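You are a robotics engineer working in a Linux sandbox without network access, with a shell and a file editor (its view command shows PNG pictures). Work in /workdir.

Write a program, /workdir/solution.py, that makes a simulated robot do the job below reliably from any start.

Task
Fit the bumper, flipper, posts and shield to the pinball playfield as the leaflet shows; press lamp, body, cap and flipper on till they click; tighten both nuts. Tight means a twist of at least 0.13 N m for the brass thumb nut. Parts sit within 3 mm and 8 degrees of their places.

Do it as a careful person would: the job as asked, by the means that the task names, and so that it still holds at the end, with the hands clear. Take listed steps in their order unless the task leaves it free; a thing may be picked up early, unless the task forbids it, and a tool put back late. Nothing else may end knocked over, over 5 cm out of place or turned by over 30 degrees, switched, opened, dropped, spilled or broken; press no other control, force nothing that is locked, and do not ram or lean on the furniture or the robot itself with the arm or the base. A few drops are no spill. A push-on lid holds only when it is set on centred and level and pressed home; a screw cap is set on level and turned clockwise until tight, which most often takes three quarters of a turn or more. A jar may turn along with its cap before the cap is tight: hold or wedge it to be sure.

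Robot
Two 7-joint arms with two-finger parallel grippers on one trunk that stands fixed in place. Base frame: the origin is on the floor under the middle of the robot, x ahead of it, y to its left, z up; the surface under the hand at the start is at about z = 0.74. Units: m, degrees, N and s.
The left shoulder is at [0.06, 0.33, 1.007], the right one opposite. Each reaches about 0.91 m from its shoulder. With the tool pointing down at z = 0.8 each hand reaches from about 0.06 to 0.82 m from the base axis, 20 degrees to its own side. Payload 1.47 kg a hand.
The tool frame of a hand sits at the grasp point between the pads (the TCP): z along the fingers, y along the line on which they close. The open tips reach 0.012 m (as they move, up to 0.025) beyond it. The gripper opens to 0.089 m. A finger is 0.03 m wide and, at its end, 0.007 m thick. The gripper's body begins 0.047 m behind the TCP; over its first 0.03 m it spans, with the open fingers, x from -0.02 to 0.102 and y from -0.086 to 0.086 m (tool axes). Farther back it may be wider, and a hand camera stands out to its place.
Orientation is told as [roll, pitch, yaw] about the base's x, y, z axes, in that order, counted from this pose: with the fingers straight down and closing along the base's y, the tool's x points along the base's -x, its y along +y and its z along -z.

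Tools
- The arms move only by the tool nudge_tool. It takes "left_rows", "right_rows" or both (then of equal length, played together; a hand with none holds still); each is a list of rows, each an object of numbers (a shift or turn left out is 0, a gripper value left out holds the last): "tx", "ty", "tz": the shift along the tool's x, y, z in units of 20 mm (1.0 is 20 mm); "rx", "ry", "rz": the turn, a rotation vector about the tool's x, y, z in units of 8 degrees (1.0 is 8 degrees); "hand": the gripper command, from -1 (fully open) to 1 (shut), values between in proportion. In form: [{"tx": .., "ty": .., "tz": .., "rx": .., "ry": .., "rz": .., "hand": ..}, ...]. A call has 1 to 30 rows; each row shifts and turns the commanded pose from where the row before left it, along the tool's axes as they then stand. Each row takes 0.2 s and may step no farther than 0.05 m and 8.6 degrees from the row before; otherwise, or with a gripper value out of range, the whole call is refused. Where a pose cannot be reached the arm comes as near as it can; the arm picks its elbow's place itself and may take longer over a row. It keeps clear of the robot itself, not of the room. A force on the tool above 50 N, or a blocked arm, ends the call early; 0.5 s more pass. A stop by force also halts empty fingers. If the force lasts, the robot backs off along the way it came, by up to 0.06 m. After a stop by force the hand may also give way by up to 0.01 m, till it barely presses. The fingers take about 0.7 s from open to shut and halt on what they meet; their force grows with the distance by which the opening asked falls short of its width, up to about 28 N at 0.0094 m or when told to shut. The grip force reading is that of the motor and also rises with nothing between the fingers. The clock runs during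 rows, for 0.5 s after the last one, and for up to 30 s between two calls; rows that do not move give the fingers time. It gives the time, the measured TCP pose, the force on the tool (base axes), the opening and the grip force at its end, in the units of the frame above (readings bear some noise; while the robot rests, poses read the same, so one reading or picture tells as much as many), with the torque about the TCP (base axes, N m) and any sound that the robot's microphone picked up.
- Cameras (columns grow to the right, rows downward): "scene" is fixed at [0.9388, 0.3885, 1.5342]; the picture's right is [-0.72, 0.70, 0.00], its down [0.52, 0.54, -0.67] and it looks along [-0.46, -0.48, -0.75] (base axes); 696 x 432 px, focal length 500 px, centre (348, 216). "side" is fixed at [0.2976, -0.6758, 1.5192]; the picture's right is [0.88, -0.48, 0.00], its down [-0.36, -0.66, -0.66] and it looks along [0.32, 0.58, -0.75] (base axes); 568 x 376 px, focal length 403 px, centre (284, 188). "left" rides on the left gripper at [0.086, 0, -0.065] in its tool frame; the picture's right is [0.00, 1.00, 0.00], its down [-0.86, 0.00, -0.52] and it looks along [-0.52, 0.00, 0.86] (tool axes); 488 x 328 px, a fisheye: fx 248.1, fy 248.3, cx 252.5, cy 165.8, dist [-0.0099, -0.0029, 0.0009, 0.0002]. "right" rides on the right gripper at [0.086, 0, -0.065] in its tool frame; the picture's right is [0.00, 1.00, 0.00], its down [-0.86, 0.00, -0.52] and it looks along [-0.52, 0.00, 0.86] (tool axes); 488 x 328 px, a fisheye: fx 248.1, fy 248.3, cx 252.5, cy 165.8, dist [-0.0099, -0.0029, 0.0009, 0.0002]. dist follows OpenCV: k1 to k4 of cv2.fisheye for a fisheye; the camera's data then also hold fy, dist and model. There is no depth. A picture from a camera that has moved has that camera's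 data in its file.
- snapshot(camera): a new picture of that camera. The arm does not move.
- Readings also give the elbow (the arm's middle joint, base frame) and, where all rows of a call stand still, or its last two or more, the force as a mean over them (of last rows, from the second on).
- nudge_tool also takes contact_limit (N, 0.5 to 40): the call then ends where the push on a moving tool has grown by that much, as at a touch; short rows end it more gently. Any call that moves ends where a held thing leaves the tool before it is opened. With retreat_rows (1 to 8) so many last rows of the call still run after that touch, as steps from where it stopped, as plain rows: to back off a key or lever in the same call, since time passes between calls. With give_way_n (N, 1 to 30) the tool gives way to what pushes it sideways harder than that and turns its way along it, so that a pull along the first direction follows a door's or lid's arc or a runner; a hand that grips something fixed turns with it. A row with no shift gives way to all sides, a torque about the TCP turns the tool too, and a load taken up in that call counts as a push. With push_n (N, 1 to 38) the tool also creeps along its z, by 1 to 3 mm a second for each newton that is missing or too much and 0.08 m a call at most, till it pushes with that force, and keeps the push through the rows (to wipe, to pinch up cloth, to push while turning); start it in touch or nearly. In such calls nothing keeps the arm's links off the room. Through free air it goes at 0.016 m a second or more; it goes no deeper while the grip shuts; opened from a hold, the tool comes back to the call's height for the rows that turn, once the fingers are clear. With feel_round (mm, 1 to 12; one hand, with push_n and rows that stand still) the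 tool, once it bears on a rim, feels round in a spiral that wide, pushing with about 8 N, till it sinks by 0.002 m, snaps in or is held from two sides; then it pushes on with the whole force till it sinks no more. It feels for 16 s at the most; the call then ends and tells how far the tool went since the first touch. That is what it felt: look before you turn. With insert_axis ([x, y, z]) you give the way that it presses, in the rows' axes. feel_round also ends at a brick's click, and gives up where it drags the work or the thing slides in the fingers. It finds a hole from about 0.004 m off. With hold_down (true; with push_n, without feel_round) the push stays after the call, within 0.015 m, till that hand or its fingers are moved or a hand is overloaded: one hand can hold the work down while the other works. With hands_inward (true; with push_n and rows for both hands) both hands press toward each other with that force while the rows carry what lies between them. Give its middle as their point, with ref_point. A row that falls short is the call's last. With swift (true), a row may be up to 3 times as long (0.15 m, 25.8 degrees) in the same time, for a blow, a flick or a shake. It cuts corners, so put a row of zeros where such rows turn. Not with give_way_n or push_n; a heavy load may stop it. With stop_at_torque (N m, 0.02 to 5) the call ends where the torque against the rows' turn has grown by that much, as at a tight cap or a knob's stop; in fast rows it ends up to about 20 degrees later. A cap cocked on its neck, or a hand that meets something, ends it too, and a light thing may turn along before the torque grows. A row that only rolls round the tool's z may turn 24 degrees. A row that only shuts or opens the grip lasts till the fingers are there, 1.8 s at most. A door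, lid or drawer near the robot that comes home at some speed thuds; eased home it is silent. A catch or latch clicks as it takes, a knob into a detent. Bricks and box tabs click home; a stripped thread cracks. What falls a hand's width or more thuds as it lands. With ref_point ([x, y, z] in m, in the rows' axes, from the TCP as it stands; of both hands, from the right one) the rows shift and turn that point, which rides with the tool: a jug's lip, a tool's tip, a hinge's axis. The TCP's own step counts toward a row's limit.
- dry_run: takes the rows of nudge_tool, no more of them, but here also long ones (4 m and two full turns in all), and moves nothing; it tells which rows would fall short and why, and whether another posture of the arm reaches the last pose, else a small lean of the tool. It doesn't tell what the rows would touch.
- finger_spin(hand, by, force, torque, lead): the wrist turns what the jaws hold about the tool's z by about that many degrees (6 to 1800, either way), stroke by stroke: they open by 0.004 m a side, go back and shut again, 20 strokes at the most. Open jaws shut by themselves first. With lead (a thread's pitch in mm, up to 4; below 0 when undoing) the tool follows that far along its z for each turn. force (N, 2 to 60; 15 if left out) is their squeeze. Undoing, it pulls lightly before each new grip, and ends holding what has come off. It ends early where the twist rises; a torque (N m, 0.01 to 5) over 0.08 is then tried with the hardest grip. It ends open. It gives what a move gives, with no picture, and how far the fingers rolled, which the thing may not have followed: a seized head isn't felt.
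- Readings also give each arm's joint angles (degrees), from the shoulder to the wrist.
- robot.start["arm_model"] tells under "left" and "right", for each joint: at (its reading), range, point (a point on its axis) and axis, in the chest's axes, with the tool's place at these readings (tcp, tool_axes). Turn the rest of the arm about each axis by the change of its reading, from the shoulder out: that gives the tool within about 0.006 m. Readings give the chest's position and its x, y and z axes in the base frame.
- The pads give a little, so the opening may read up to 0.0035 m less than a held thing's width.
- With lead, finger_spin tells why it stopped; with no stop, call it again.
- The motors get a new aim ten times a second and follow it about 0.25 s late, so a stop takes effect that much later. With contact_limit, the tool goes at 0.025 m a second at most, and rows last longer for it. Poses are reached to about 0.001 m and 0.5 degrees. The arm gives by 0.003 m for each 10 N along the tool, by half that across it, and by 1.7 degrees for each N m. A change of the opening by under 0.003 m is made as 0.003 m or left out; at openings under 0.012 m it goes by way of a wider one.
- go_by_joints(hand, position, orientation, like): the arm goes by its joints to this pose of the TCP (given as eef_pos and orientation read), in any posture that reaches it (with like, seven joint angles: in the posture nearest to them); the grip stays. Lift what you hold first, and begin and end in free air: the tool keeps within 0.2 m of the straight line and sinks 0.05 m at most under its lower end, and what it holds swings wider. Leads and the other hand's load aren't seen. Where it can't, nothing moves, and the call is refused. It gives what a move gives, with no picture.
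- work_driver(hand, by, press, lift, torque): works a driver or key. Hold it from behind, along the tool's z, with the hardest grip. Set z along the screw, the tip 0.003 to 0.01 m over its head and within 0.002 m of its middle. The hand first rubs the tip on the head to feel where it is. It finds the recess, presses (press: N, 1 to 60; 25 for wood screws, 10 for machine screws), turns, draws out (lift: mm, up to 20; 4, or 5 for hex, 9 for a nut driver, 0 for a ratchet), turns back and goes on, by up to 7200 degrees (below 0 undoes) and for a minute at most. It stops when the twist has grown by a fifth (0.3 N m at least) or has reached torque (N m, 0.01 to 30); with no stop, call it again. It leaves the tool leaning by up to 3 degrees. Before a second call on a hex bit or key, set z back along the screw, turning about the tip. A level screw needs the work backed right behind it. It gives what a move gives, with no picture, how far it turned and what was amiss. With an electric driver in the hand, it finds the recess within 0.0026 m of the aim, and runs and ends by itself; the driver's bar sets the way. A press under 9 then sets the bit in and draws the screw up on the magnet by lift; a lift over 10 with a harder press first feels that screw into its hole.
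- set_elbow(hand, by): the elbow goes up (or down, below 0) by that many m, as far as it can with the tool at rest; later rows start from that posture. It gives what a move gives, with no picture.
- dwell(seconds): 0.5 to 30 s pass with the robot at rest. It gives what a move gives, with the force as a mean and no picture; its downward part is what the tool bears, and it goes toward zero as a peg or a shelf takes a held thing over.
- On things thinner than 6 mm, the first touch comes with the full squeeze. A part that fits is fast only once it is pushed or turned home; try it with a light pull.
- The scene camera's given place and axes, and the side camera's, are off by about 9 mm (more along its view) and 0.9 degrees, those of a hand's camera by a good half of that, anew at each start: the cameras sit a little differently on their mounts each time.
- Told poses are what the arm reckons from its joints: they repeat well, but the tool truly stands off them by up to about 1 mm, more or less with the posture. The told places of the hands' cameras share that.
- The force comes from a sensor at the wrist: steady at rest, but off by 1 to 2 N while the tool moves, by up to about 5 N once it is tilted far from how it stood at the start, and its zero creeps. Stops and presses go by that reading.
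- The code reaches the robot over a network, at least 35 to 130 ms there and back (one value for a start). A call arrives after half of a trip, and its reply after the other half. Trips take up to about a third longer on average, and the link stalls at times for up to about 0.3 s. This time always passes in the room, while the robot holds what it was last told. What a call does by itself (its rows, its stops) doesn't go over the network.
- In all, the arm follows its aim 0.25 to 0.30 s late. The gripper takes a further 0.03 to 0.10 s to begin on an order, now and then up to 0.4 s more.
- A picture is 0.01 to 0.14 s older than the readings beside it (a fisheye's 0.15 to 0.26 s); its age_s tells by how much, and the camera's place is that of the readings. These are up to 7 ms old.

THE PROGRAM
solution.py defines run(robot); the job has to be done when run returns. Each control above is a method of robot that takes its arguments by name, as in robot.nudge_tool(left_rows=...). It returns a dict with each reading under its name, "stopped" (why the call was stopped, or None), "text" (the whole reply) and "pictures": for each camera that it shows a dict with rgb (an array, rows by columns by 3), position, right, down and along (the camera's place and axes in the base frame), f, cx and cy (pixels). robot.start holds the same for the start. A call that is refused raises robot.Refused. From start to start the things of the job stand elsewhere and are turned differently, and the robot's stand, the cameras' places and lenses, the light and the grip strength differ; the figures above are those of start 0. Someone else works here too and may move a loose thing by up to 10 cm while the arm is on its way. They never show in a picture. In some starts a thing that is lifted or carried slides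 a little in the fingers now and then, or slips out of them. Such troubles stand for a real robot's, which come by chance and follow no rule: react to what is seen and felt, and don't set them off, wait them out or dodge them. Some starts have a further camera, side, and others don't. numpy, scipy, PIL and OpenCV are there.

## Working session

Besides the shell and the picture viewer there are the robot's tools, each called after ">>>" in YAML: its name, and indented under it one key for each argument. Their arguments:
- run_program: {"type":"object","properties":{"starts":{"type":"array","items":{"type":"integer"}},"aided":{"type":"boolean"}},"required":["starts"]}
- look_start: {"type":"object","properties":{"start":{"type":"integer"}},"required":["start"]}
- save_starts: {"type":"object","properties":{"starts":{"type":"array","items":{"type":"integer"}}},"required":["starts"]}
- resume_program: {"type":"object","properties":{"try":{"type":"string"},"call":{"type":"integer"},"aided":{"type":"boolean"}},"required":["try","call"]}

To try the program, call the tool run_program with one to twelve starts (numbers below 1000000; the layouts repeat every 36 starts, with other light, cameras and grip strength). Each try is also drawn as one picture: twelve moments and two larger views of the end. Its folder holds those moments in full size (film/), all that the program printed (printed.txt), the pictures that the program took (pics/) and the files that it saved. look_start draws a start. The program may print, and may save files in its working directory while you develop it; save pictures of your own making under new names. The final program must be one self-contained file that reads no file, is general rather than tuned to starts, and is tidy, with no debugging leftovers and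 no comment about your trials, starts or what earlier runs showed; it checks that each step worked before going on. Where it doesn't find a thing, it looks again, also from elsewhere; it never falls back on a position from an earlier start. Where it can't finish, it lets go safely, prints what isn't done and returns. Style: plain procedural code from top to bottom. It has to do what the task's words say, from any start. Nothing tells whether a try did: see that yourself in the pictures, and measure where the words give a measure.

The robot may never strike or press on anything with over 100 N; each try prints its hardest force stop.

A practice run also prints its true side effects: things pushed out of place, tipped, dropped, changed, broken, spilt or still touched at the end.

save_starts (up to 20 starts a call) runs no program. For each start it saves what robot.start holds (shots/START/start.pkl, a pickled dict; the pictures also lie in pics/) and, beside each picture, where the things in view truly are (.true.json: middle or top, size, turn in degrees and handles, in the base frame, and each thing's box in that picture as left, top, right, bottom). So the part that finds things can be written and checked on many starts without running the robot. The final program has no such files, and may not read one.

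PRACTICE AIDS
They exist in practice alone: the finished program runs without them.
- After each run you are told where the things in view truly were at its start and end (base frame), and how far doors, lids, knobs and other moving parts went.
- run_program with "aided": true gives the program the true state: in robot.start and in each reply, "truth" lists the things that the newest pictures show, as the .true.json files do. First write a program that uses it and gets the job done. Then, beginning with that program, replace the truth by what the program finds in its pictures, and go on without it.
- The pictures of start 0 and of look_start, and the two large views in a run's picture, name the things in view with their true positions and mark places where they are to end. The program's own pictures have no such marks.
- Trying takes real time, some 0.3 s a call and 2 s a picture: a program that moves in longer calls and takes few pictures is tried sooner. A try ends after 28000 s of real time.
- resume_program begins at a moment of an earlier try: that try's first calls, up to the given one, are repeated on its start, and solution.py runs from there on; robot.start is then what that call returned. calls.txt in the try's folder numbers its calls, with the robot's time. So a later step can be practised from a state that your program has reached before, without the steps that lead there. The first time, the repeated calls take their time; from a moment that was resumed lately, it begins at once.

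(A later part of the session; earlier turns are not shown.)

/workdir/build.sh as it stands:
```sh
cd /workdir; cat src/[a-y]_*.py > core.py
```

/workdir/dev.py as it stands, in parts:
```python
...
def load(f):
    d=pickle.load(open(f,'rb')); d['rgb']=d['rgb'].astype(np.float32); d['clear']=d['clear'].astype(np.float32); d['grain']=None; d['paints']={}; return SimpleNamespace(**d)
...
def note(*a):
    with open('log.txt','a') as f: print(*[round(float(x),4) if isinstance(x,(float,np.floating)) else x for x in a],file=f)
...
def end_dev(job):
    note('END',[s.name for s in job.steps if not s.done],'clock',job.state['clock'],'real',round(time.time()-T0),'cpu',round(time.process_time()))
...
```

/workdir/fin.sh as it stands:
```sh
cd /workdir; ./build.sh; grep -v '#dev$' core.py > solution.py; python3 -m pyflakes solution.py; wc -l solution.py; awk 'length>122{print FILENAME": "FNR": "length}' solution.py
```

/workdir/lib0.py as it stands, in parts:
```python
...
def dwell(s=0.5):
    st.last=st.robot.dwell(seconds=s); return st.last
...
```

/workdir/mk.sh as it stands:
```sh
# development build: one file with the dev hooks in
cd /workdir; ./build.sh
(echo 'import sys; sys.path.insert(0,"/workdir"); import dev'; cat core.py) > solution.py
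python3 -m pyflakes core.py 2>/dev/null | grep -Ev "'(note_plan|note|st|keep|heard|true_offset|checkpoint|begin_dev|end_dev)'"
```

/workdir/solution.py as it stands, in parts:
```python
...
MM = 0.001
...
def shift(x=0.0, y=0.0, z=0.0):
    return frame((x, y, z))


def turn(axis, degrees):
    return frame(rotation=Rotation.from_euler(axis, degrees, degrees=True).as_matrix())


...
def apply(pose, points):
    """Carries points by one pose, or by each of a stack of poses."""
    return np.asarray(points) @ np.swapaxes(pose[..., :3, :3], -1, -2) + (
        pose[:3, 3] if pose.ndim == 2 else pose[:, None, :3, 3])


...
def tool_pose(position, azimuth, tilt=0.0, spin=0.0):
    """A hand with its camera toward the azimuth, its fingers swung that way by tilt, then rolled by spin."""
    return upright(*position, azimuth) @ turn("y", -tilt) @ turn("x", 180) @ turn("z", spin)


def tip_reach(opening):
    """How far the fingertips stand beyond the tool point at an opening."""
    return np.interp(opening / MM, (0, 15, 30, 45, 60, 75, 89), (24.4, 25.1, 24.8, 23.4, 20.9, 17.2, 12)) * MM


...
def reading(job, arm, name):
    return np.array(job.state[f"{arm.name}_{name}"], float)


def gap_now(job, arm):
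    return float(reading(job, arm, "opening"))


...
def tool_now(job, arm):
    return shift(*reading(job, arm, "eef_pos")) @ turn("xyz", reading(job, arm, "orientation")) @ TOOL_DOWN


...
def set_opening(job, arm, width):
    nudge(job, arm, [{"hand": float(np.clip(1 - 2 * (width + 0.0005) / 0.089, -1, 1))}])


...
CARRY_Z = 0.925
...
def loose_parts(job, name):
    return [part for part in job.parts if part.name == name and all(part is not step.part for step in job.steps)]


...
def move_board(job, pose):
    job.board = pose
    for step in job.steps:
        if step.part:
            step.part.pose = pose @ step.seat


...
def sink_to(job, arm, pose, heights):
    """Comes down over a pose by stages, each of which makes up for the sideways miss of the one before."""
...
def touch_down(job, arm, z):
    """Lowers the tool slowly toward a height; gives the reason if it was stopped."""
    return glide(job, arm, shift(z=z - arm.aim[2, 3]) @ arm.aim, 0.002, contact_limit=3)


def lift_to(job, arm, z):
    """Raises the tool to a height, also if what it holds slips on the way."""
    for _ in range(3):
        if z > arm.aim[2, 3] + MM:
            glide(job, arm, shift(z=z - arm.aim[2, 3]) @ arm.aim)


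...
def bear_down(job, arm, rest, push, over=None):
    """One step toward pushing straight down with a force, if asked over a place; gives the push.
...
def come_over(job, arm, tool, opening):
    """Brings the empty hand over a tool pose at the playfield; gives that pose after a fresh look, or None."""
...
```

>>> resume_program:
  try: "029_start229"
  call: 233
  aided: true

```text
start 229: the program ran to its end; ended at 550 s after 132 calls; force stops 0; side effects: none; picture: runs/034_start229/film.png
truly, at the start (base frame, m): pinball playfield piece middle [0.675, -0.056, 0.775], turned -96.0 degrees; skirt spring middle [0.515, 0.204, 0.744], turned 136.0 degrees; yellow bumper skirt middle [0.528, -0.016, 0.748], turned -40.0 degrees; kicker ring middle [0.566, 0.169, 0.753], turned -99.0 degrees; green star post middle [0.732, -0.434, 0.752], turned -36.0 degrees; green star post middle [0.635, -0.381, 0.752], turned -41.0 degrees; green star post middle [0.543, -0.102, 0.752], turned 170.0 degrees; orange slingshot shield middle [0.601, -0.251, 0.759], turned -98.0 degrees; orange bumper lamp middle [0.818, -0.071, 0.746], turned 117.0 degrees; white bumper body middle [0.675, 0.235, 0.755], turned 129.0 degrees; red bumper cap middle [0.745, 0.322, 0.75], turned -108.0 degrees; flipper bat middle [0.475, -0.22, 0.751], turned -43.0 degrees; brass thumb nut middle [0.831, -0.38, 0.746], turned 173.0 degrees; brass thumb nut middle [0.658, -0.301, 0.746], turned 96.0 degrees; round oak rest middle [0.606, -0.258, 0.749], turned -98.0 degrees
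truly, at the end (base frame, m): pinball playfield piece middle [0.674, -0.057, 0.775], turned -96.0 degrees; yellow bumper skirt middle [0.702, 0.012, 0.785], turned -32.0 degrees; kicker ring middle [0.704, 0.013, 0.782], turned 84.0 degrees; green star post middle [0.732, -0.434, 0.752], turned -36.0 degrees; green star post middle [0.635, -0.381, 0.752], turned -41.0 degrees; green star post middle [0.543, -0.102, 0.752], turned 170.0 degrees; orange slingshot shield middle [0.601, -0.251, 0.759], turned -98.0 degrees; orange bumper lamp middle [0.702, 0.012, 0.812], turned 34.0 degrees; white bumper body middle [0.702, 0.012, 0.811], turned 121.0 degrees; red bumper cap middle [0.702, 0.012, 0.83], turned -129.0 degrees; flipper bat middle [0.621, -0.117, 0.787], turned -95.0 degrees; brass thumb nut middle [0.831, -0.38, 0.746], turned 173.0 degrees; brass thumb nut middle [0.658, -0.301, 0.746], turned 96.0 degrees; round oak rest middle [0.606, -0.258, 0.749], turned -98.0 degrees; pinball leaflet middle [0.986, -0.045, 0.873], turned -91.0 degrees; drilled oak block middle [0.783, 0.189, 0.749], turned -97.0 degrees
```

```bash
cd /workdir && sh fin.sh 2>/dev/null; grep -E "^[a-z]|push|pressed|eased|seated|top|!!" runs/034_start229/log.txt | sed -E "s/ +/ /g; s/ \[\]//; s/\[ /[/g; s/ op [0-9.]+//" | cut -c1-70
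```

```text
2186 solution.py
body left direct c1.6 w48/62 az-15 t10 > az-21 t10 tilt 0>0 t 375.0 n 
 push [-71.9 20.4 22.1] F [-0.4 0. 5.6]
 push [-71.8 20.4 22.1] F [-0.8 0.7 9.9]
 push [-71.8 20.6 22.1] F [-1.6 1. 15.2]
 push [-71.6 20.8 21.9] F [-2.5 1.3 19.8]
 push [-71.4 21.3 18.5] F [-0.9 0.3 21.4]
 push [-71.8 21.3 17.9] F [0.7 -0.1 25.3]
 pressed 24 False
 eased [-72.1 20.4 18.7] F [2.4 -1.6 2.1]
 seated 0.83 true [-0.6 -0.8 1.7] tilt 0
 top [-66.2 33.4 56.6] F [0.2 -0.3 1.3] ['touch']
 push [-66.4 33.1 56.4] F [1.5 -0.8 5.4]
 push [-66.6 33.4 56.2] F [0.7 0. 9.5]
 push [-71.3 34.9 54.8] F [2.5 4. 13. ]
 pressed 12 False
 eased [-66.6 33.2 56.6] F [0.6 0.1 1.9]
 top [-73.3 34.7 56.8] F [0.2 -0.4 1.4] ['touch']
 push [-73.5 34.1 56.6] F [1. -0.8 6. ]
 push [-73.6 34.1 56.5] F [0.6 0. 9.7]
 push [-73.8 34.3 56. ] F [-0.1 -0.1 13.5]
 push [-75.8 33.8 48.4] F [1.3 0.3 10.5] ['heard: snap']
 pressed 12 True
 eased [-73.7 34.6 56.6] F [0.4 -0.2 0.2]
cap left direct c2.5 w56/70 az0 t10 > az-21 t10 tilt 0>0 t 449.3 n 289
 push [-72.1 19.7 47.9] F [0.7 -0.9 6.2]
 push [-72. 20.2 47.7] F [-0.8 0. 10.5]
 push [-71.6 20.5 47.6] F [-1.4 1.1 15.6]
 push [-71.5 20.6 47.6] F [-1.3 0.3 20.3]
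 push [-71.6 20.5 46.5] F [-1.8 1.2 24.5] ['heard: snap']
 pressed 23 True
 eased [-71.5 20.2 46.5] F [3. -2. 2.4]
 seated 0.86 true [0.9 -0.8 -0.3] tilt 0
flipper right direct c1.7 w24/38 az-13 t-0 > az-66 t-0 tilt 0>0 t 485.
 push [87.9 -34.1 2.2] F [-0.5 -0.1 5.8]
 push [87.9 -34. 2.1] F [0.1 0.7 8.7]
 push [87.7 -33.9 2.1] F [-1.3 -0.7 14.2]
 push [87.6 -33.8 2. ] F [-0.4 0.3 18.6]
 push [87.5 -33.7 1.6] F [-1.8 -0.5 24.1]
 push [87.4 -33.8 -0.7] F [0.6 0. 24.3]
 push [87.5 -34. -3.2] F [-0.9 0.7 26.3]
 pressed 25 False
 eased [87.8 -34.5 -2.7] F [2.2 0.6 2.4]
 seated 0.83 true [-0.8 1. -0.4] tilt 3
 top [88.6 -33.1 24.6] F [-0.4 0.1 1.3] ['touch']
 push [88.2 -34.7 24.5] F [-0.1 -0.5 6.1]
 push [88.1 -34.6 24.4] F [-0.3 -0.8 10. ]
 push [88. -34.3 24.3] F [-1.9 -0.6 15.4]
 push [88.3 -34.3 24.3] F [-3.1 -0.3 20.7]
 push [88.2 -34.4 24.2] F [-3.1 -1.3 25.2]
 push [88.4 -34.4 23.4] F [-3.4 -0.8 30.5] ['heard: snap']
 pressed 29 True
 eased [88.1 -34.7 24. ] F [0.4 0.4 0.3]
```

```bash
cd /workdir && sh mk.sh; cat > v/exp_tail.py <<'EOF'
def run(robot):
    import pickle,builtins
    job=SimpleNamespace(**pickle.load(open('/workdir/runs/029_start229/job_233.pk','rb')))
    job.robot=dev.Tap(robot); job.robot.n=261; job.state=job.robot.dwell(seconds=0.5); builtins.JOB=job
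    for arm in job.arms.values(): arm.aim=tool_now(job,arm)
    step=job.steps[4]; step.part=loose_parts(job,'body')[0]; move_board(job,job.board); job.clicked=False; arm=job.arms['left']
    for opening,x,tilt,az in TRIALS:
        top=apply(step.part.pose,(0,0,0.032)); tool=tool_pose(top,az,tilt)@shift(x*MM,0,-tip_reach(opening*MM))
        set_opening(job,arm,0.06)
        tool=come_over(job,arm,tool,opening*MM)
        if tool is None: continue
        sink_to(job,arm,tool,(0.014,0.009)); touch_down(job,arm,tool[2,3]-0.008)
        start,rest,held,p=tool_now(job,arm),reading(job,arm,'force'),0,0; op=gap_now(job,arm); why=''
        for i in range(9):
            p=bear_down(job,arm,rest,min(p+5,38),tool[:2,3]); d=(tool_now(job,arm)-start)[:3,3]@turn('z',az)[:3,:3]/MM
            if 'heard' in job.state['text']: why+=job.state['text'].partition('heard:')[2][:5]
            if np.linalg.norm(d)>3: why+=' slip'; break
            if job.state['stopped']: why+=' stop'; break
            held=max(held,p)
        note('RES',opening,x,tilt,az,'| z',round((start-tool)[2,3]/MM,1),'held',round(held),why,d.round(),'op',round(op/MM),round(gap_now(job,arm)/MM))
        lift_to(job,arm,CARRY_Z)
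    end_dev(job)
EOF
cat v/exp_tail.py >> solution.py; echo "TRIALS=[(36,14.5,12,-30)]+[(o,x,12,az) for x in (14.5,12.5,9) for o in (32,36,39,42,45) for az in (-30,0)]" >> solution.py
```

```text
(no output)
```

>>> resume_program:
  try: "029_start229"
  call: 261
  aided: true

```text
start 229: the program ran to its end; ended at 986 s after 456 calls; force stops 0; side effects: none; picture: runs/035_start229/film.png
truly, at the start (base frame, m): pinball playfield piece middle [0.675, -0.056, 0.775], turned -96.0 degrees; skirt spring middle [0.515, 0.204, 0.744], turned 136.0 degrees; yellow bumper skirt middle [0.528, -0.016, 0.748], turned -40.0 degrees; kicker ring middle [0.566, 0.169, 0.753], turned -99.0 degrees; green star post middle [0.732, -0.434, 0.752], turned -36.0 degrees; green star post middle [0.635, -0.381, 0.752], turned -41.0 degrees; green star post middle [0.543, -0.102, 0.752], turned 170.0 degrees; orange slingshot shield middle [0.601, -0.251, 0.759], turned -98.0 degrees; orange bumper lamp middle [0.818, -0.071, 0.746], turned 117.0 degrees; white bumper body middle [0.675, 0.235, 0.755], turned 129.0 degrees; red bumper cap middle [0.745, 0.322, 0.75], turned -108.0 degrees; flipper bat middle [0.475, -0.22, 0.751], turned -43.0 degrees; brass thumb nut middle [0.831, -0.38, 0.746], turned 173.0 degrees; brass thumb nut middle [0.658, -0.301, 0.746], turned 96.0 degrees; round oak rest middle [0.606, -0.258, 0.749], turned -98.0 degrees
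truly, at the end (base frame, m): pinball playfield piece middle [0.657, -0.013, 0.775], turned -88.0 degrees; yellow bumper skirt middle [0.674, 0.061, 0.785], turned -8.0 degrees; kicker ring middle [0.676, 0.06, 0.782], turned 92.0 degrees; green star post middle [0.732, -0.434, 0.752], turned -36.0 degrees; green star post middle [0.635, -0.381, 0.752], turned -41.0 degrees; green star post middle [0.543, -0.102, 0.752], turned 170.0 degrees; orange slingshot shield middle [0.601, -0.251, 0.759], turned -98.0 degrees; orange bumper lamp middle [0.674, 0.06, 0.812], turned 43.0 degrees; white bumper body middle [0.674, 0.06, 0.811], turned 139.0 degrees; red bumper cap middle [0.745, 0.322, 0.75], turned -108.0 degrees; flipper bat middle [0.475, -0.22, 0.751], turned -43.0 degrees; brass thumb nut middle [0.831, -0.38, 0.746], turned 173.0 degrees; brass thumb nut middle [0.658, -0.301, 0.746], turned 96.0 degrees; drilled oak block middle [0.783, 0.189, 0.749], turned -97.0 degrees; pinball leaflet middle [0.986, -0.045, 0.873], turned -91.0 degrees; round oak rest middle [0.606, -0.258, 0.749], turned -98.0 degrees
```

```bash
cd /workdir && sh fin.sh 2>/dev/null; grep RES runs/035_start229/log.txt | sed -E "s/ +/ /g; s/RES //; s/\. / /g; s/\.\]/]/"
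```

```text
2186 solution.py
36 14.5 12 -30 | z 0.5 held 9 slip [-1 0 -5] op 37 31
32 14.5 12 -30 | z 0.1 held 8 slip [-1 -1 -3] op 32 33
32 14.5 12 0 | z 0.1 held 9 slip [ 0 0 -3] op 32 33
36 14.5 12 -30 | z 0.6 held 16 snap slip [-1 3 -4] op 36 33
36 14.5 12 0 | z -0.6 held 14 slip [-0 3 -3] op 36 38
39 14.5 12 -30 | z -0.4 held 8 slip [ 0 2 -2] op 40 40
39 14.5 12 0 | z -0.5 held 14 slip [-0 6 -2] op 39 36
42 14.5 12 -30 | z -0.3 held 32 pop
42 14.5 12 0 | z -0.6 held 9 slip [-1 2 -6] op 42 43
45 14.5 12 -30 | z -1.0 held 24 slip [ -2 0 -12] op 46 47
45 14.5 12 0 | z -2.3 held 0 slip [-2 1 -3] op 47 47
32 12.5 12 -30 | z -0.4 held 8 slip [-1 -1 -4] op 32 33
32 12.5 12 0 | z -0.3 held 18 slip [-0 1 -6] op 32 31
36 12.5 12 -30 | z -0.2 held 13 slip [-1 -0 -5] op 37 35
36 12.5 12 0 | z 0.1 held 17 slip [ 0 5 -4] op 36 34
39 12.5 12 -30 | z -0.2 held 17 slip [-1 8 -3] op 39 38
39 12.5 12 0 | z -0.1 held 13 slip [-1 3 -1] op 39 42
42 12.5 12 -30 | z -0.3 held 30 slip [ -4 -1 -13] op 42 43
42 12.5 12 0 | z -0.1 held 4 slip [-1 2 -5] op 42 43
45 12.5 12 -30 | z -0.3 held 34 stop [-1 1 1] op 45 38
45 12.5 12 0 | z -1.8 held 0 slip [-2 0 -5] op 47 48
32 9 12 -30 | z 0.6 held 17 slip [-0 6 -4] op 32 34
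32 9 12 0 | z 0.5 held 18 slip [-0 1 -6] op 32 33
36 9 12 -30 | z 0.7 held 13 slip [ 0 4 -3] op 36 36
36 9 12 0 | z 0.5 held 12 slip [-0 1 -6] op 37 37
39 9 12 -30 | z 0.5 held 20 slip [-2 -0 -9] op 39 38
39 9 12 0 | z 0.6 held 18 slip [ 0 3 -2] op 39 43
42 9 12 -30 | z 0.5 held 20 slip [ -4 3 -13] op 43 43
42 9 12 0 | z 0.6 held 14 slip [-1 1 -7] op 43 45
45 9 12 -30 | z -0.0 held 3 slip [-1 -0 -7] op 46 48
45 9 12 0 | z -0.8 held 10 slip [ -3 1 -11] op 46 48
```

```bash
cd /workdir && ls && cat fin.sh && sh fin.sh; python3 -m py_compile solution.py && wc -l solution.py && awk 'length>120' solution.py | wc -l && diff v/clean2.py solution.py
```

```text
__pycache__
br.sh
build.sh
cam.py
core.py
dev.py
e1.py
e10.py
e11.py
e12.py
e2.py
e3.py
e4.py
e5.py
e6.py
e7.py
e8.py
e9.py
ed.py
exp1.py
fin.sh
kin.py
last.sh
lg.sh
lib0.py
mk.sh
mont.py
pics
pics.py
replay.py
runs
sec.sh
shots
show.py
solution.py
src
src_v1
start0
stats.py
t1.py
t10.py
t11.py
t12.py
t13.py
t14.py
t15.py
t16.py
t17.py
t18.py
t19.py
t2.py
t20.py
t21.py
t22.py
t23.py
t24.py
t25.py
t26.py
t27.py
t28.py
t29.py
t3.py
t30.py
t31.py
t32.py
t33.py
t34.py
t35.py
t36.py
t37.py
t38.py
t39.py
t4.py
t40.py
t41.py
t42.py
t43.py
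t44.py
t45.py
t46.py
t47.py
t48.py
t49.py
t5.py
t50.py
t51.py
t52.py
t53.py
t54.py
t55.py
t56.py
t57.py
t58.py
t59.py
t6.py
t60.py
t61.py
t62.py
t63.py
t64.py
t65.py
t66.py
t67.py
t68.py
t69.py
t7.py
t70.py
t71.py
t72.py
t73.py
t74.py
t75.py
t76.py
t77.py
t78.py
t8.py
t9.py
tb.sh
tr.py
v
vw.py
cd /workdir; ./build.sh; grep -v '#dev$' core.py > solution.py; python3 -m pyflakes solution.py; wc -l solution.py; awk 'length>122{print FILENAME": "FNR": "length}' solution.py
2186 solution.py
2186 solution.py
0
276c276,279
<     """Uses one of the robot's controls and listens for a click; gives the reason if it was stopped or refused."""
---
>     """Uses one of the robot's controls; gives the reason if it was stopped or refused.
> 
>     It listens for the snap of a part that goes home, and for the pop of one that comes out again.
>     """
282c285,286
<     job.clicked |= "snap" in job.state["text"].partition("heard:")[2].partition("\n")[0]
---
>     sounds = job.state["text"].partition("heard:")[2].partition("\n")[0]
>     job.clicked = (job.clicked or "snap" in sounds) and "pop" not in sounds.rpartition("snap")[2]
1304a1309,1317
> def is_thin(part):
>     return np.ptp(part_points(part)[:, 2]) < 6 * MM
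> 
> 
> def lies_flat(part):
>     """Whether a thin part is off its rest, so that only upright fingers get a sure hold of its edges."""
>     return is_thin(part) and abs(part.pose[2, 3] - TABLE_Z - REST_HEIGHT) > 5 * MM
> 
> 
1343a1357
>     tilt_cost = 0.8 * (lies_flat(part) and tilt_of(part.pose) < 90)
1353c1367
<                     hold.cost += (slant / 25) ** 2
---
>                     hold.cost += (slant / 25) ** 2 + tilt_cost * np.hypot(tilt, roll)
1435c1449
< def plan_set_down(job, relief, part, goals):
---
> def plan_set_down(job, relief, part, goals, limit):
1440c1454
<         stands.append((middle_of(part), part.pose[2, 3] - TABLE_Z))
---
>         stands += [(spot, REST_HEIGHT) for spot in (job.rests if lies_flat(part) else [middle_of(part)])]
1446c1460
<     best, limit = None, np.inf
---
>     best = None
1474c1488
<     That is done directly if it can be and hasn't failed twice in that way, or else by way of the table,
---
>     That is done directly unless that is too hard or has failed twice in that way, or else by way of the table,
1484,1485c1498,1499
<         if not plan or failed_before(job, plan.goal[None] @ plan.hold.tool) > 5:
<             plan = plan_set_down(job, relief, part, goals) or plan
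---
>         if not plan or lies_flat(part) or failed_before(job, plan.goal[None] @ plan.hold.tool) > 5:
>             plan = plan_set_down(job, relief, part, goals, plan.cost - 2 if plan else np.inf) or plan
1610a1625
>     job.rests = [middle_of(part) for part in loose_parts(job, "shield")]
1799c1814
<     False if nothing clicked or stood against the push.
---
>     A hand that grips the part then eases off without pulling. False if nothing clicked or stood against the push.
1808c1823,1827
<     glide(job, arm, eased, 0.003)
---
>     if gripping(job, arm):
>         for push in (pushes[-1] / 3 + 1, 1):
>             bear_down(job, arm, rest, push)
>     else:
>         glide(job, arm, eased, 0.003)
1830,1831c1849,1850
<         thin = np.ptp(part_points(part)[:, 2]) < 6 * MM
<         tool = shift(z=-1.2 * MM * thin) @ part.pose @ hold.tool
---
>         deeper = 2.2 if lies_flat(part) else 1.2 * is_thin(part)
>         tool = shift(z=-deeper * MM) @ part.pose @ hold.tool
2091a2111,2112
>     if arm.held is not None and not gripping(job, arm):
>         print(f"The {part.name} slipped out of the fingers.")
2152c2173
<                           steps=leaflet_steps(), board=None, home=None, parts=[], misses=[], leaflets=[],
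---
>                           steps=leaflet_steps(), board=None, home=None, parts=[], misses=[], leaflets=[], rests=[],
python3.13: No module named pyflakes
```

```bash
cd /workdir && cat src/k_run.py
```

```text
# ---------------------------------------------------------------- the job

GOES = 14


def move_part(job, step, plan):
    """Takes a part to its pin or to a better place on the table, and then sees where it has got to."""
    arm, part = plan.arm, plan.part
    taken = take(job, plan)
    placed = taken and plan.direct and set_on(job, plan, step)
    if not placed and (plan.direct or not gripping(job, arm)):
        note("   MISS", taken, gap_now(job, arm)) #dev
        job.misses.append((plan.goal if holding(job, arm) else plan.start) @ plan.hold.tool)
    if placed and step.name == "nut":
        screw(job, arm, (job.board @ step.seat)[:3, 3], 30, 1.5 * MM, 3)
    if not placed and gripping(job, arm):
        set_down(job, plan)
    if arm.held is not None and not gripping(job, arm):
        print(f"The {part.name} slipped out of the fingers.")
    let_go(job, arm)
    forget(job, part)
    place = apply(arm.aim, (0, 0, 0.02))
    lift_to(job, arm, min(arm.aim[2, 3] + 0.05, CARRY_Z))
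    views = [look(job, arm)] if placed else []
    seated = placed and follow_board(job, views[0]) and on_seat(job, step, views, placed) or job.clicked
    if placed: keep(job, "post", views[0], part) #dev
    lift_to(job, arm, CARRY_Z)
    part.pose = job.board @ step.seat
    if taken and not seated and np.linalg.norm((place - middle_of(part))[:2]) < 0.05:
        seated = on_seat(job, step, look_at(job, middle_of(part), part.name), placed)
    if seated:
        job.parts.append(part)
        step.part, step.done = part, job.clicked or not step.drop
    else:
        find_again(job, step.name, [np.r_[place[:2], TABLE_Z + 0.02]])


def make_room(job, step, part):
    """Clears the way to a part that no hand can get at; as a last resort, the fingers may brush what is beside it."""
    discount_shadows(job, part)
    if plan_step(job, step, [part]):
        return
    plan = plan_clearing(job, step, part)
    if plan:
        note("   clearing", plan.part.name); note_plan(job, step, plan) #dev
        move_part(job, next(later for later in job.steps[::-1] if later.name == plan.part.name), plan)
        return
    if off_board(job.board, middle_of(part)) < 0.1:
        slide_board(job, plan_slide(job, part))
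    if not plan_step(job, step, [part]):
        job.clutter = beside(part, job.clutter, 0.02)


def carry_out(job, step):
    """Does one step of the leaflet, starting anew from what is seen when a go fails; False if it can't be done."""
    job.clicked, job.misses = False, []
    if not loose_parts(job, step.name):
        find_again(job, step.name, [])
    for go in range(GOES):
        parts = loose_parts(job, step.name)
        if step.done or not (step.part or parts):
            break
        if step.part:
            lost = [] if (press_home if step.click else tighten)(job, step) else [step.part]
        else:
            plan = plan_step(job, step, parts)
            note_plan(job, step, plan) #dev
            lost = [] if plan else parts
            if plan:
                move_part(job, step, plan)
            elif go:
                make_room(job, step, parts[0])
        for part in lost:
            step.part = None
            forget(job, part)
            find_again(job, step.name, [middle_of(part)])
    return step.done


def run(robot):
    arms = {hand: make_arm(robot.start, hand) for hand in HANDS}
    job = SimpleNamespace(robot=robot, state=robot.start, settled=False, clicked=False, arms=arms,
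                          steps=leaflet_steps(), board=None, home=None, parts=[], misses=[], leaflets=[], rests=[],
                          table=np.ones(plane_grid(WORK_LOW, WORK_HIGH, MAP_STEP).shape[:2], np.uint8),
                          clutter=np.zeros((0, 3)))
    begin_dev(job) #dev
    for arm in arms.values():
        arm.aim = tool_now(job, arm)
    if find_board(job):
        survey(job)
        for step in job.steps:
            checkpoint(job) #dev
            if not carry_out(job, step):
                note("FAILED", step.name); continue #dev
                break
        for arm in arms.values():
            travel(job, arm, park_pose(arm), make_relief(job))
    undone = [step.name for step in job.steps if not step.done]
    print("Not done: " + ", ".join(undone) if undone else "All parts are fitted.")
    end_dev(job) #dev
```

```bash
cd /workdir && cat src/j_hand.py
```

```text
# ---------------------------------------------------------------- touching and pushing

GRIP_PUSH = 20
MOST_PUSH = 41


def sink_to(job, arm, pose, heights):
    """Comes down over a pose by stages, each of which makes up for the sideways miss of the one before."""
    miss = np.zeros(2)
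    for height in heights:
        if not glide(job, arm, shift(*-miss, height) @ pose, step=0.01):
            miss += 0.7 * (tool_now(job, arm) - pose)[:2, 3]
    return shift(*-miss) @ pose


def touch_down(job, arm, z):
    """Lowers the tool slowly toward a height; gives the reason if it was stopped."""
    return glide(job, arm, shift(z=z - arm.aim[2, 3]) @ arm.aim, 0.002, contact_limit=3)


def lift_to(job, arm, z):
    """Raises the tool to a height, also if what it holds slips on the way."""
    for _ in range(3):
        if z > arm.aim[2, 3] + MM:
            glide(job, arm, shift(z=z - arm.aim[2, 3]) @ arm.aim)


def compliance(job, arm):
    """How far the tool gives way for each newton on it, by its own spring and by those of the joints."""
    (tool,), (places,), (axes,) = forward(arm, reading(job, arm, "joint angles")[None])
    levers = np.cross(axes, tool[:3, 3] - places)
    return (levers.T @ levers + 0.15 * (np.eye(3) + np.outer(tool[:3, 2], tool[:3, 2]))) * MM


def bear_down(job, arm, rest, push, over=None):
    """One step toward pushing straight down with a force, if asked over a place; gives the push.

    The rest is the force that is read in free air.
    """
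    change = 0.9 * compliance(job, arm) @ (reading(job, arm, "force") - rest - push * UP)
    if over is not None:
        change[:2] += 0.7 * (over - reading(job, arm, "eef_pos")[:2])
    glide(job, arm, frame(change) @ arm.aim, 0.002)
    return (reading(job, arm, "force") - rest)[2]


def press(job, arm, over, most):
    """Pushes down over a place, ever harder and at last with a small circling, until there is a click.

    A hand that grips the part then eases off without pulling. False if nothing clicked or stood against the push.
    """
    start, rest, pushes = tool_now(job, arm), reading(job, arm, "force"), [0.0]
    eased = arm.aim
    circling = list(arc((0, 0), 2 * MM, 6)[0]) * (most == MOST_PUSH)
    for aside in [0.0] * int(most / 4 + 1) + circling:
        if job.clicked or np.linalg.norm((tool_now(job, arm) - start)[:3, 3]) > 4.5 * MM:
            break
        pushes.append(bear_down(job, arm, rest, min(pushes[-1] + 5, most), over + aside))
        st(job, arm, "push") #dev
    note("   pressed", round(max(pushes)), job.clicked) #dev
    if gripping(job, arm):
        for push in (pushes[-1] / 3 + 1, 1):
            bear_down(job, arm, rest, push)
    else:
        glide(job, arm, eased, 0.003)
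    st(job, arm, "eased") #dev
    return job.clicked or max(pushes) > 6


# ---------------------------------------------------------------- taking and setting down

def holding(job, arm):
    """Whether the part that was taken fills the fingers as it should."""
    return gripping(job, arm) and abs(gap_now(job, arm) - arm.held.hold.width) < 0.004


def take(job, plan):
    """Picks a part up as planned; False if it isn't there or doesn't stay in the fingers as it should."""
    arm, part, hold = plan.arm, plan.part, plan.hold
    above = raised(plan.start @ hold.tool)
    set_opening(job, arm, hold.opening)
    if not travel(job, arm, above, plan.relief):
        return False
    glide(job, arm, shift(z=0.045) @ plan.start @ hold.tool)
    view = look(job, arm)
    score, part.pose = sight([view], part.name, [plan.start], 0.008, 0.001)
    note("   resight", round(score, 2), untwist(inverse(plan.start) @ part.pose).round(1)) #dev
    keep(job, "pre", view, part) #dev
    if score > KINDS[part.name].least + (-0.1 if hold.rough or job.misses else 0.1):
        deeper = 2.2 if lies_flat(part) else 1.2 * is_thin(part)
        tool = shift(z=-deeper * MM) @ part.pose @ hold.tool
        glide(job, arm, sink_to(job, arm, tool, (0.03,)), 0.004, contact_limit=5)
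        if job.state["stopped"]: st(job, arm, "down") #dev
        set_opening(job, arm, 0)
        part.hold, part.in_hand, part.down = hold, inverse(tool_now(job, arm)) @ part.pose, -arm.aim[2, :3]
        part.in_hand[1, 3] -= apply(part.in_hand, hold.point)[1]
        arm.held = part
        if not (gripping(job, arm) if hold.rough else holding(job, arm)):
            st(job, arm, "grip") #dev
            let_go(job, arm)
    lift_to(job, arm, above[2, 3])
    return holding(job, arm)


def let_go(job, arm):
    if gripping(job, arm):
        set_opening(job, arm, gap_now(job, arm) + arm.held.hold.opening - arm.held.hold.width)
    arm.held = None


def set_down(job, plan):
    """Lowers the held part to the table until it touches, where planned or else where it was taken."""
    arm, tool = plan.arm, plan.goal @ plan.hold.tool
    lift_to(job, arm, CARRY_Z)
    if plan.direct or not travel(job, arm, raised(tool), plan.relief):
        job.misses += [tool] * (not plan.direct)
        tool = plan.start @ plan.hold.tool
        if not travel(job, arm, raised(tool), plan.relief) and gripping(job, arm):
            glide(job, arm, raised(tool))
    if gripping(job, arm):
        glide(job, arm, shift(z=0.04) @ tool)
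    for _ in range(2):
        if gripping(job, arm):
            touch_down(job, arm, tool[2, 3] - (0.002 if plan.gap else 0.008))
    st(job, arm, "set down") #dev


def see_in_hand(arm, view, disturbed):
    """Finds how the held part sits in the fingers and gives the fit's score.

    It may have slid down between them or have turned, the more likely so if it has touched something.
    """
    part, shape = arm.held, SHAPES[arm.held.name]
    mounted(view, arm.mount, fingers=False)
    pose = view.tool @ part.in_hand
    about = upright(*apply(pose, part.hold.point), heading(view.tool[:, 1]) + 90)
    long = KINDS[part.name].period > 0
    pitches = (0, 4, -4, 8, -8, 12, -12)[:7 if disturbed else 3]
    turns = itertools.product((0,), pitches, (0, 3, -3)) if long else [(0, 0, 0)]
    ways = ((-UP, 9), (UP, 4), (view.tool[:3, :3] @ part.down, 4))
    slides = np.vstack([(0, 0, 0)] + [np.outer(np.arange(1.5, most, 0.5), way) for way, most in ways]) * MM
    lengths = np.linalg.norm(slides, axis=1) / MM
    guesses = []
    for angles in turns:
        guess = about @ twist((0, 0, 0, *angles)) @ inverse(about) @ pose
        doubts = 0.04 * (lengths > 0) + 0.01 * lengths + (0.004 if disturbed else 0.012) * np.linalg.norm(angles)
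        scores = edge_scores(view, shape, guess, slides) - doubts
        guesses.append((scores.max(), doubts[scores.argmax()], frame(slides[scores.argmax()]), guess))
    slack = (1, 0.6, 0.4, 1, 2, 2) if long else (0.5, 0.3, 0.3, 0.3, 0.5, 0.3)
    fits = [(doubt, *fit_shape([view], shape, slide @ guess, slack, slide @ about))
            for _, doubt, slide, guess in guesses[:1] + sorted(guesses[1:], key=lambda guess: -guess[0])[:3]]
    _, score, fitted = max(fits, key=lambda fit: fit[1] - fit[0])
    job = JOB #dev
    note("   inhand", round(score, 2), untwist(inverse(about) @ fitted @ inverse(pose) @ about).round(1), true_offset(job, part.name, pose, about)) #dev
    part.pose, part.in_hand = fitted, inverse(view.tool) @ fitted
    keep(job, "hov", view, part, nominal=pose, about=about) #dev
    return score


def feel_way(job, arm, rest):
    """Frees a held part that has caught on its pin: by a light push, or else by feeling round."""
    caught = tool_now(job, arm)[2, 3]
    for push in (4, 6):
        bear_down(job, arm, rest, push)
    st(job, arm, "shove") #dev
    if tool_now(job, arm)[2, 3] > caught - 2 * MM and not job.clicked:
        nudge(job, arm, [{}] * 3, push_n=6, feel_round=3, insert_axis=(-UP @ arm.aim[:3, :3]).tolist())
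        st(job, arm, "feel") #dev
    for _ in range(5):
        if np.linalg.norm(reading(job, arm, "force") - rest) > 1.2:
            bear_down(job, arm, rest, 0.3)
    arm.aim = tool_now(job, arm)


def thread_on(job, arm, step, tool):
    """Lowers the held part along its pin toward the tool pose at its seat; False if it stays caught."""
    sink_to(job, arm, tool, step.rise + np.array((0.007, 0.003)))
    enough = step.drop + np.clip((step.rise - step.drop) / 3, 1.6 * MM, 3 * MM)
    rest = reading(job, arm, "force")
    for felt in range(3):
        if felt:
            feel_way(job, arm, rest)
        touch_down(job, arm, tool[2, 3] + max(step.drop - 0.001, 0) - 0.002)
        st(job, arm, "touch") #dev
        left = (tool_now(job, arm) - tool)[:3, 3]
        if job.clicked or not holding(job, arm) or left[2] < enough:
            return job.clicked or holding(job, arm) and np.linalg.norm(left[:2]) < 7.5 * MM
    return False


def set_on(job, plan, step):
    """Brings the held part over its pin, threads it on and presses it if it has to click; False if it isn't on."""
    arm, part = plan.arm, plan.part
    seat = shift(z=-step.drop) @ inverse(job.board) @ plan.goal
    if not travel(job, arm, raised(plan.goal @ plan.hold.tool), plan.relief):
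        return False
    for attempt in range(3):
        hover = shift(z=max(step.rise + 0.01, 0.025)) @ job.board @ seat @ inverse(part.in_hand)
        glide(job, arm, hover)
        view = look_over_board(job, arm)
        if not view or not holding(job, arm):
            return False
        score = see_in_hand(arm, view, attempt > 0)
        if score < 0.8 * KINDS[part.name].least:
            return False
        on = thread_on(job, arm, step, job.board @ seat @ inverse(part.in_hand))
        if on and step.click:
            on = press(job, arm, tool_now(job, arm)[:2, 3], GRIP_PUSH)
        elif on and KINDS[part.name].period:
            on = see_in_hand(arm, look(job, arm), True) > 0.5 * score and tilt_of(part.pose) < 10
        if on or not gripping(job, arm):
            return on
        lift_to(job, arm, hover[2, 3])
    return False


# ---------------------------------------------------------------- working on the playfield with the empty hand

NUT_PITCH = 0.85 * MM
NUT_TORQUES = (0.08, 0.2, 0.3, 0.3)


def come_over(job, arm, tool, opening):
    """Brings the empty hand over a tool pose at the playfield; gives that pose after a fresh look, or None."""
    local = inverse(job.board) @ tool
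    if not travel(job, arm, raised(tool), make_relief(job)):
        return None
    set_opening(job, arm, opening)
    glide(job, arm, shift(z=0.03) @ tool)
    look_over_board(job, arm)
    return job.board @ local


def slide_board(job, pose):
    """Slides the playfield to a pose, holding it across its two long studs."""
    move, opening = pose @ inverse(job.board), 0.076
    studs = apply(job.board, lifted(np.array(STUDS_MM[1:]) * MM))
    choices = np.array(list(itertools.product((0.008, 0.014, 0.02), (90, 270), (0, 10, 20, 30, 40))))
    tools = np.array([tool_pose(studs.mean(0) + height * UP, heading(studs[1] - studs[0]) + azimuth, tilt)
                      for height, azimuth, tilt in choices]) @ shift(z=0.004 - tip_reach(0.05))
    tools[:, 2, 3] += 0.015 * tools[:, 2, 0]
    arm, tool = easiest(job, make_relief(job), tools, opening, choices @ (200, 0, 0.05))
    tool = come_over(job, arm, tool, opening) if arm and np.linalg.norm(move[:3, 3]) > 0.01 else None
    if tool is not None:
        if not glide(job, arm, tool, 0.004, contact_limit=5):
            set_opening(job, arm, 0)
            glide(job, arm, move @ tool, 0.003, contact_limit=15)
            st(job, arm, "slid") #dev
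            move_board(job, shift(*(arm.aim - tool)[:2, 3]) @ job.board)
            set_opening(job, arm, opening)
        lift_to(job, arm, CARRY_Z)
        follow_board(job, look(job, arm))


def press_home(job, step):
    """Presses a part on its pin with the fingertips till it clicks; False if they don't find it there."""
    opening = 0.036 if step.name == "body" else 0.0
    top = apply(step.part.pose, (0, 0, SHAPES[step.name].points[:, 2].max() + MM))
    angles = np.array(list(itertools.product(range(0, 360, 15), (0, 12, 24, 36))))
    tools = np.array([tool_pose(top, azimuth, tilt) @ shift(0.0145 * (tilt > 0), 0, -tip_reach(opening))
                      for azimuth, tilt in angles])
    arm, tool = easiest(job, make_relief(job, step.part), shift(z=0.005) @ tools, opening,
                        angles[:, 1] / 6 + failed_before(job, tools) / 3)
    tool = arm and come_over(job, arm, shift(z=-0.005) @ tool, opening)
    if tool is None:
        return False
    job.misses.append(tool)
    sink_to(job, arm, tool, (0.014, 0.009))
    there = touch_down(job, arm, tool[2, 3] - 0.005) and tool_now(job, arm)[2, 3] - tool[2, 3] < 0.003
    st(job, arm, "top") #dev
    if there:
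        press(job, arm, tool[:2, 3], MOST_PUSH)
    lift_to(job, arm, CARRY_Z)
    step.done = job.clicked
    return there or job.clicked


def screwed(pose, axis, angle, depth=0.0):
    """A pose turned clockwise round an upright axis and lowered."""
    return frame(axis) @ upright(0, 0, -depth, -angle) @ frame(-axis) @ pose


def screw(job, arm, axis, angle, depth, pace, **options):
    """Turns the hand clockwise round an upright axis, by a pace a row, while it sinks; gives the angle that it went."""
    count = min(int(abs(angle) / pace - 1e-6) + 1, 30)
    row = rows_between(arm.aim, screwed(arm.aim, axis, angle / count, depth / count), 1, 90)
    aim = screwed(arm.aim, axis, angle, depth)
    stopped = nudge(job, arm, row * count, swift=bool(abs(angle) / count > 8.5), **options)
    arm.aim = tool_now(job, arm) if stopped else aim
    return angle - (heading(arm.aim[:, 1]) - heading(aim[:, 1]) + 60) % 360 + 60


def plan_strokes(job, nut):
    """The arm, the hold, the first tool pose and the angle for long and upright strokes on a nut, or None."""
    relief, best = make_relief(job, nut), None
    for hold, arm in itertools.product(holds_of(nut), job.arms.values()):
        least = hold.cost + (180 - tilt_of(hold.tool)) / 5
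        if best and least + 1.5 > best.cost:
            continue
        tools = np.array([screwed(nut.pose @ hold.tool, nut.pose[:3, 3], yaw) for yaw in range(0, 360, 8)])
        costs = efforts(arm, relief, tools, hand_points(hold.width, hold.opening))
        for count in (30, 24, 18, 12, 8, 4):
            worst = least + 40 / count + maximum_filter1d(costs, count + 1, mode="wrap") / 2
            if worst.min() < (best.cost if best else np.inf):
                best = SimpleNamespace(cost=worst.min(), arm=arm, hold=hold, tool=tools[worst.argmin() - count // 2],
                                       angle=8 * count)
    return best


def tighten(job, step):
    """Runs a nut down its stud stroke by stroke and twists it tight; False if the fingers don't find it there."""
    plan = plan_strokes(job, step.part)
    run = step.drop - 0.7 * MM
    top = plan and come_over(job, plan.arm, shift(z=run) @ plan.tool, plan.hold.opening)
    if top is None:
        return False
    arm, axis = plan.arm, step.part.pose[:3, 3]
    pace = 80 / max(180 - tilt_of(top), 4)
    note("   strokes", arm.name, plan.angle, round(180 - tilt_of(top)), plan.hold.opening) #dev
    depth = reached = 0.0
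    torques, there = list(NUT_TORQUES), True
    glide(job, arm, top, 0.004, contact_limit=5)
    while there and torques and depth < 1.5 * step.drop:
        home_in(job, arm, screwed(top, axis, 0, min(depth, run)))
        set_opening(job, arm, 0)
        there = abs(gap_now(job, arm) - plan.hold.width) < 0.003
        if reached:
            stroke = screw(job, arm, axis, min(plan.angle, 45), 0.0, min(pace, 3), stop_at_torque=torques[0])
        else:
            sink = plan.angle / 360 * NUT_PITCH
            stroke = screw(job, arm, axis, plan.angle, sink * (depth < step.drop),
                           pace if depth + sink < 0.8 * step.drop else min(pace, 8), stop_at_torque=torques[0])
            depth += max(stroke, min(plan.angle, 60)) / 360 * NUT_PITCH
        st(job, arm, f"stroke {depth / NUT_PITCH:.2f} {stroke:.0f} {torques[0]}") #dev
        if job.state["stopped"] and depth > 0.6 * step.drop:
            reached = torques.pop(0)
        elif reached >= NUT_TORQUES[1]:
            torques.pop(0)
        else:
            reached, torques = 0.0, list(NUT_TORQUES)
        set_opening(job, arm, plan.hold.opening)
        if torques:
            screw(job, arm, axis, -stroke, 0.0, min(2 * pace, 20))
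    note(f"   tight {reached} turns {depth / NUT_PITCH:.2f}") #dev
    lift_to(job, arm, CARRY_Z)
    step.done = there and reached >= NUT_TORQUES[1]
    return there
```

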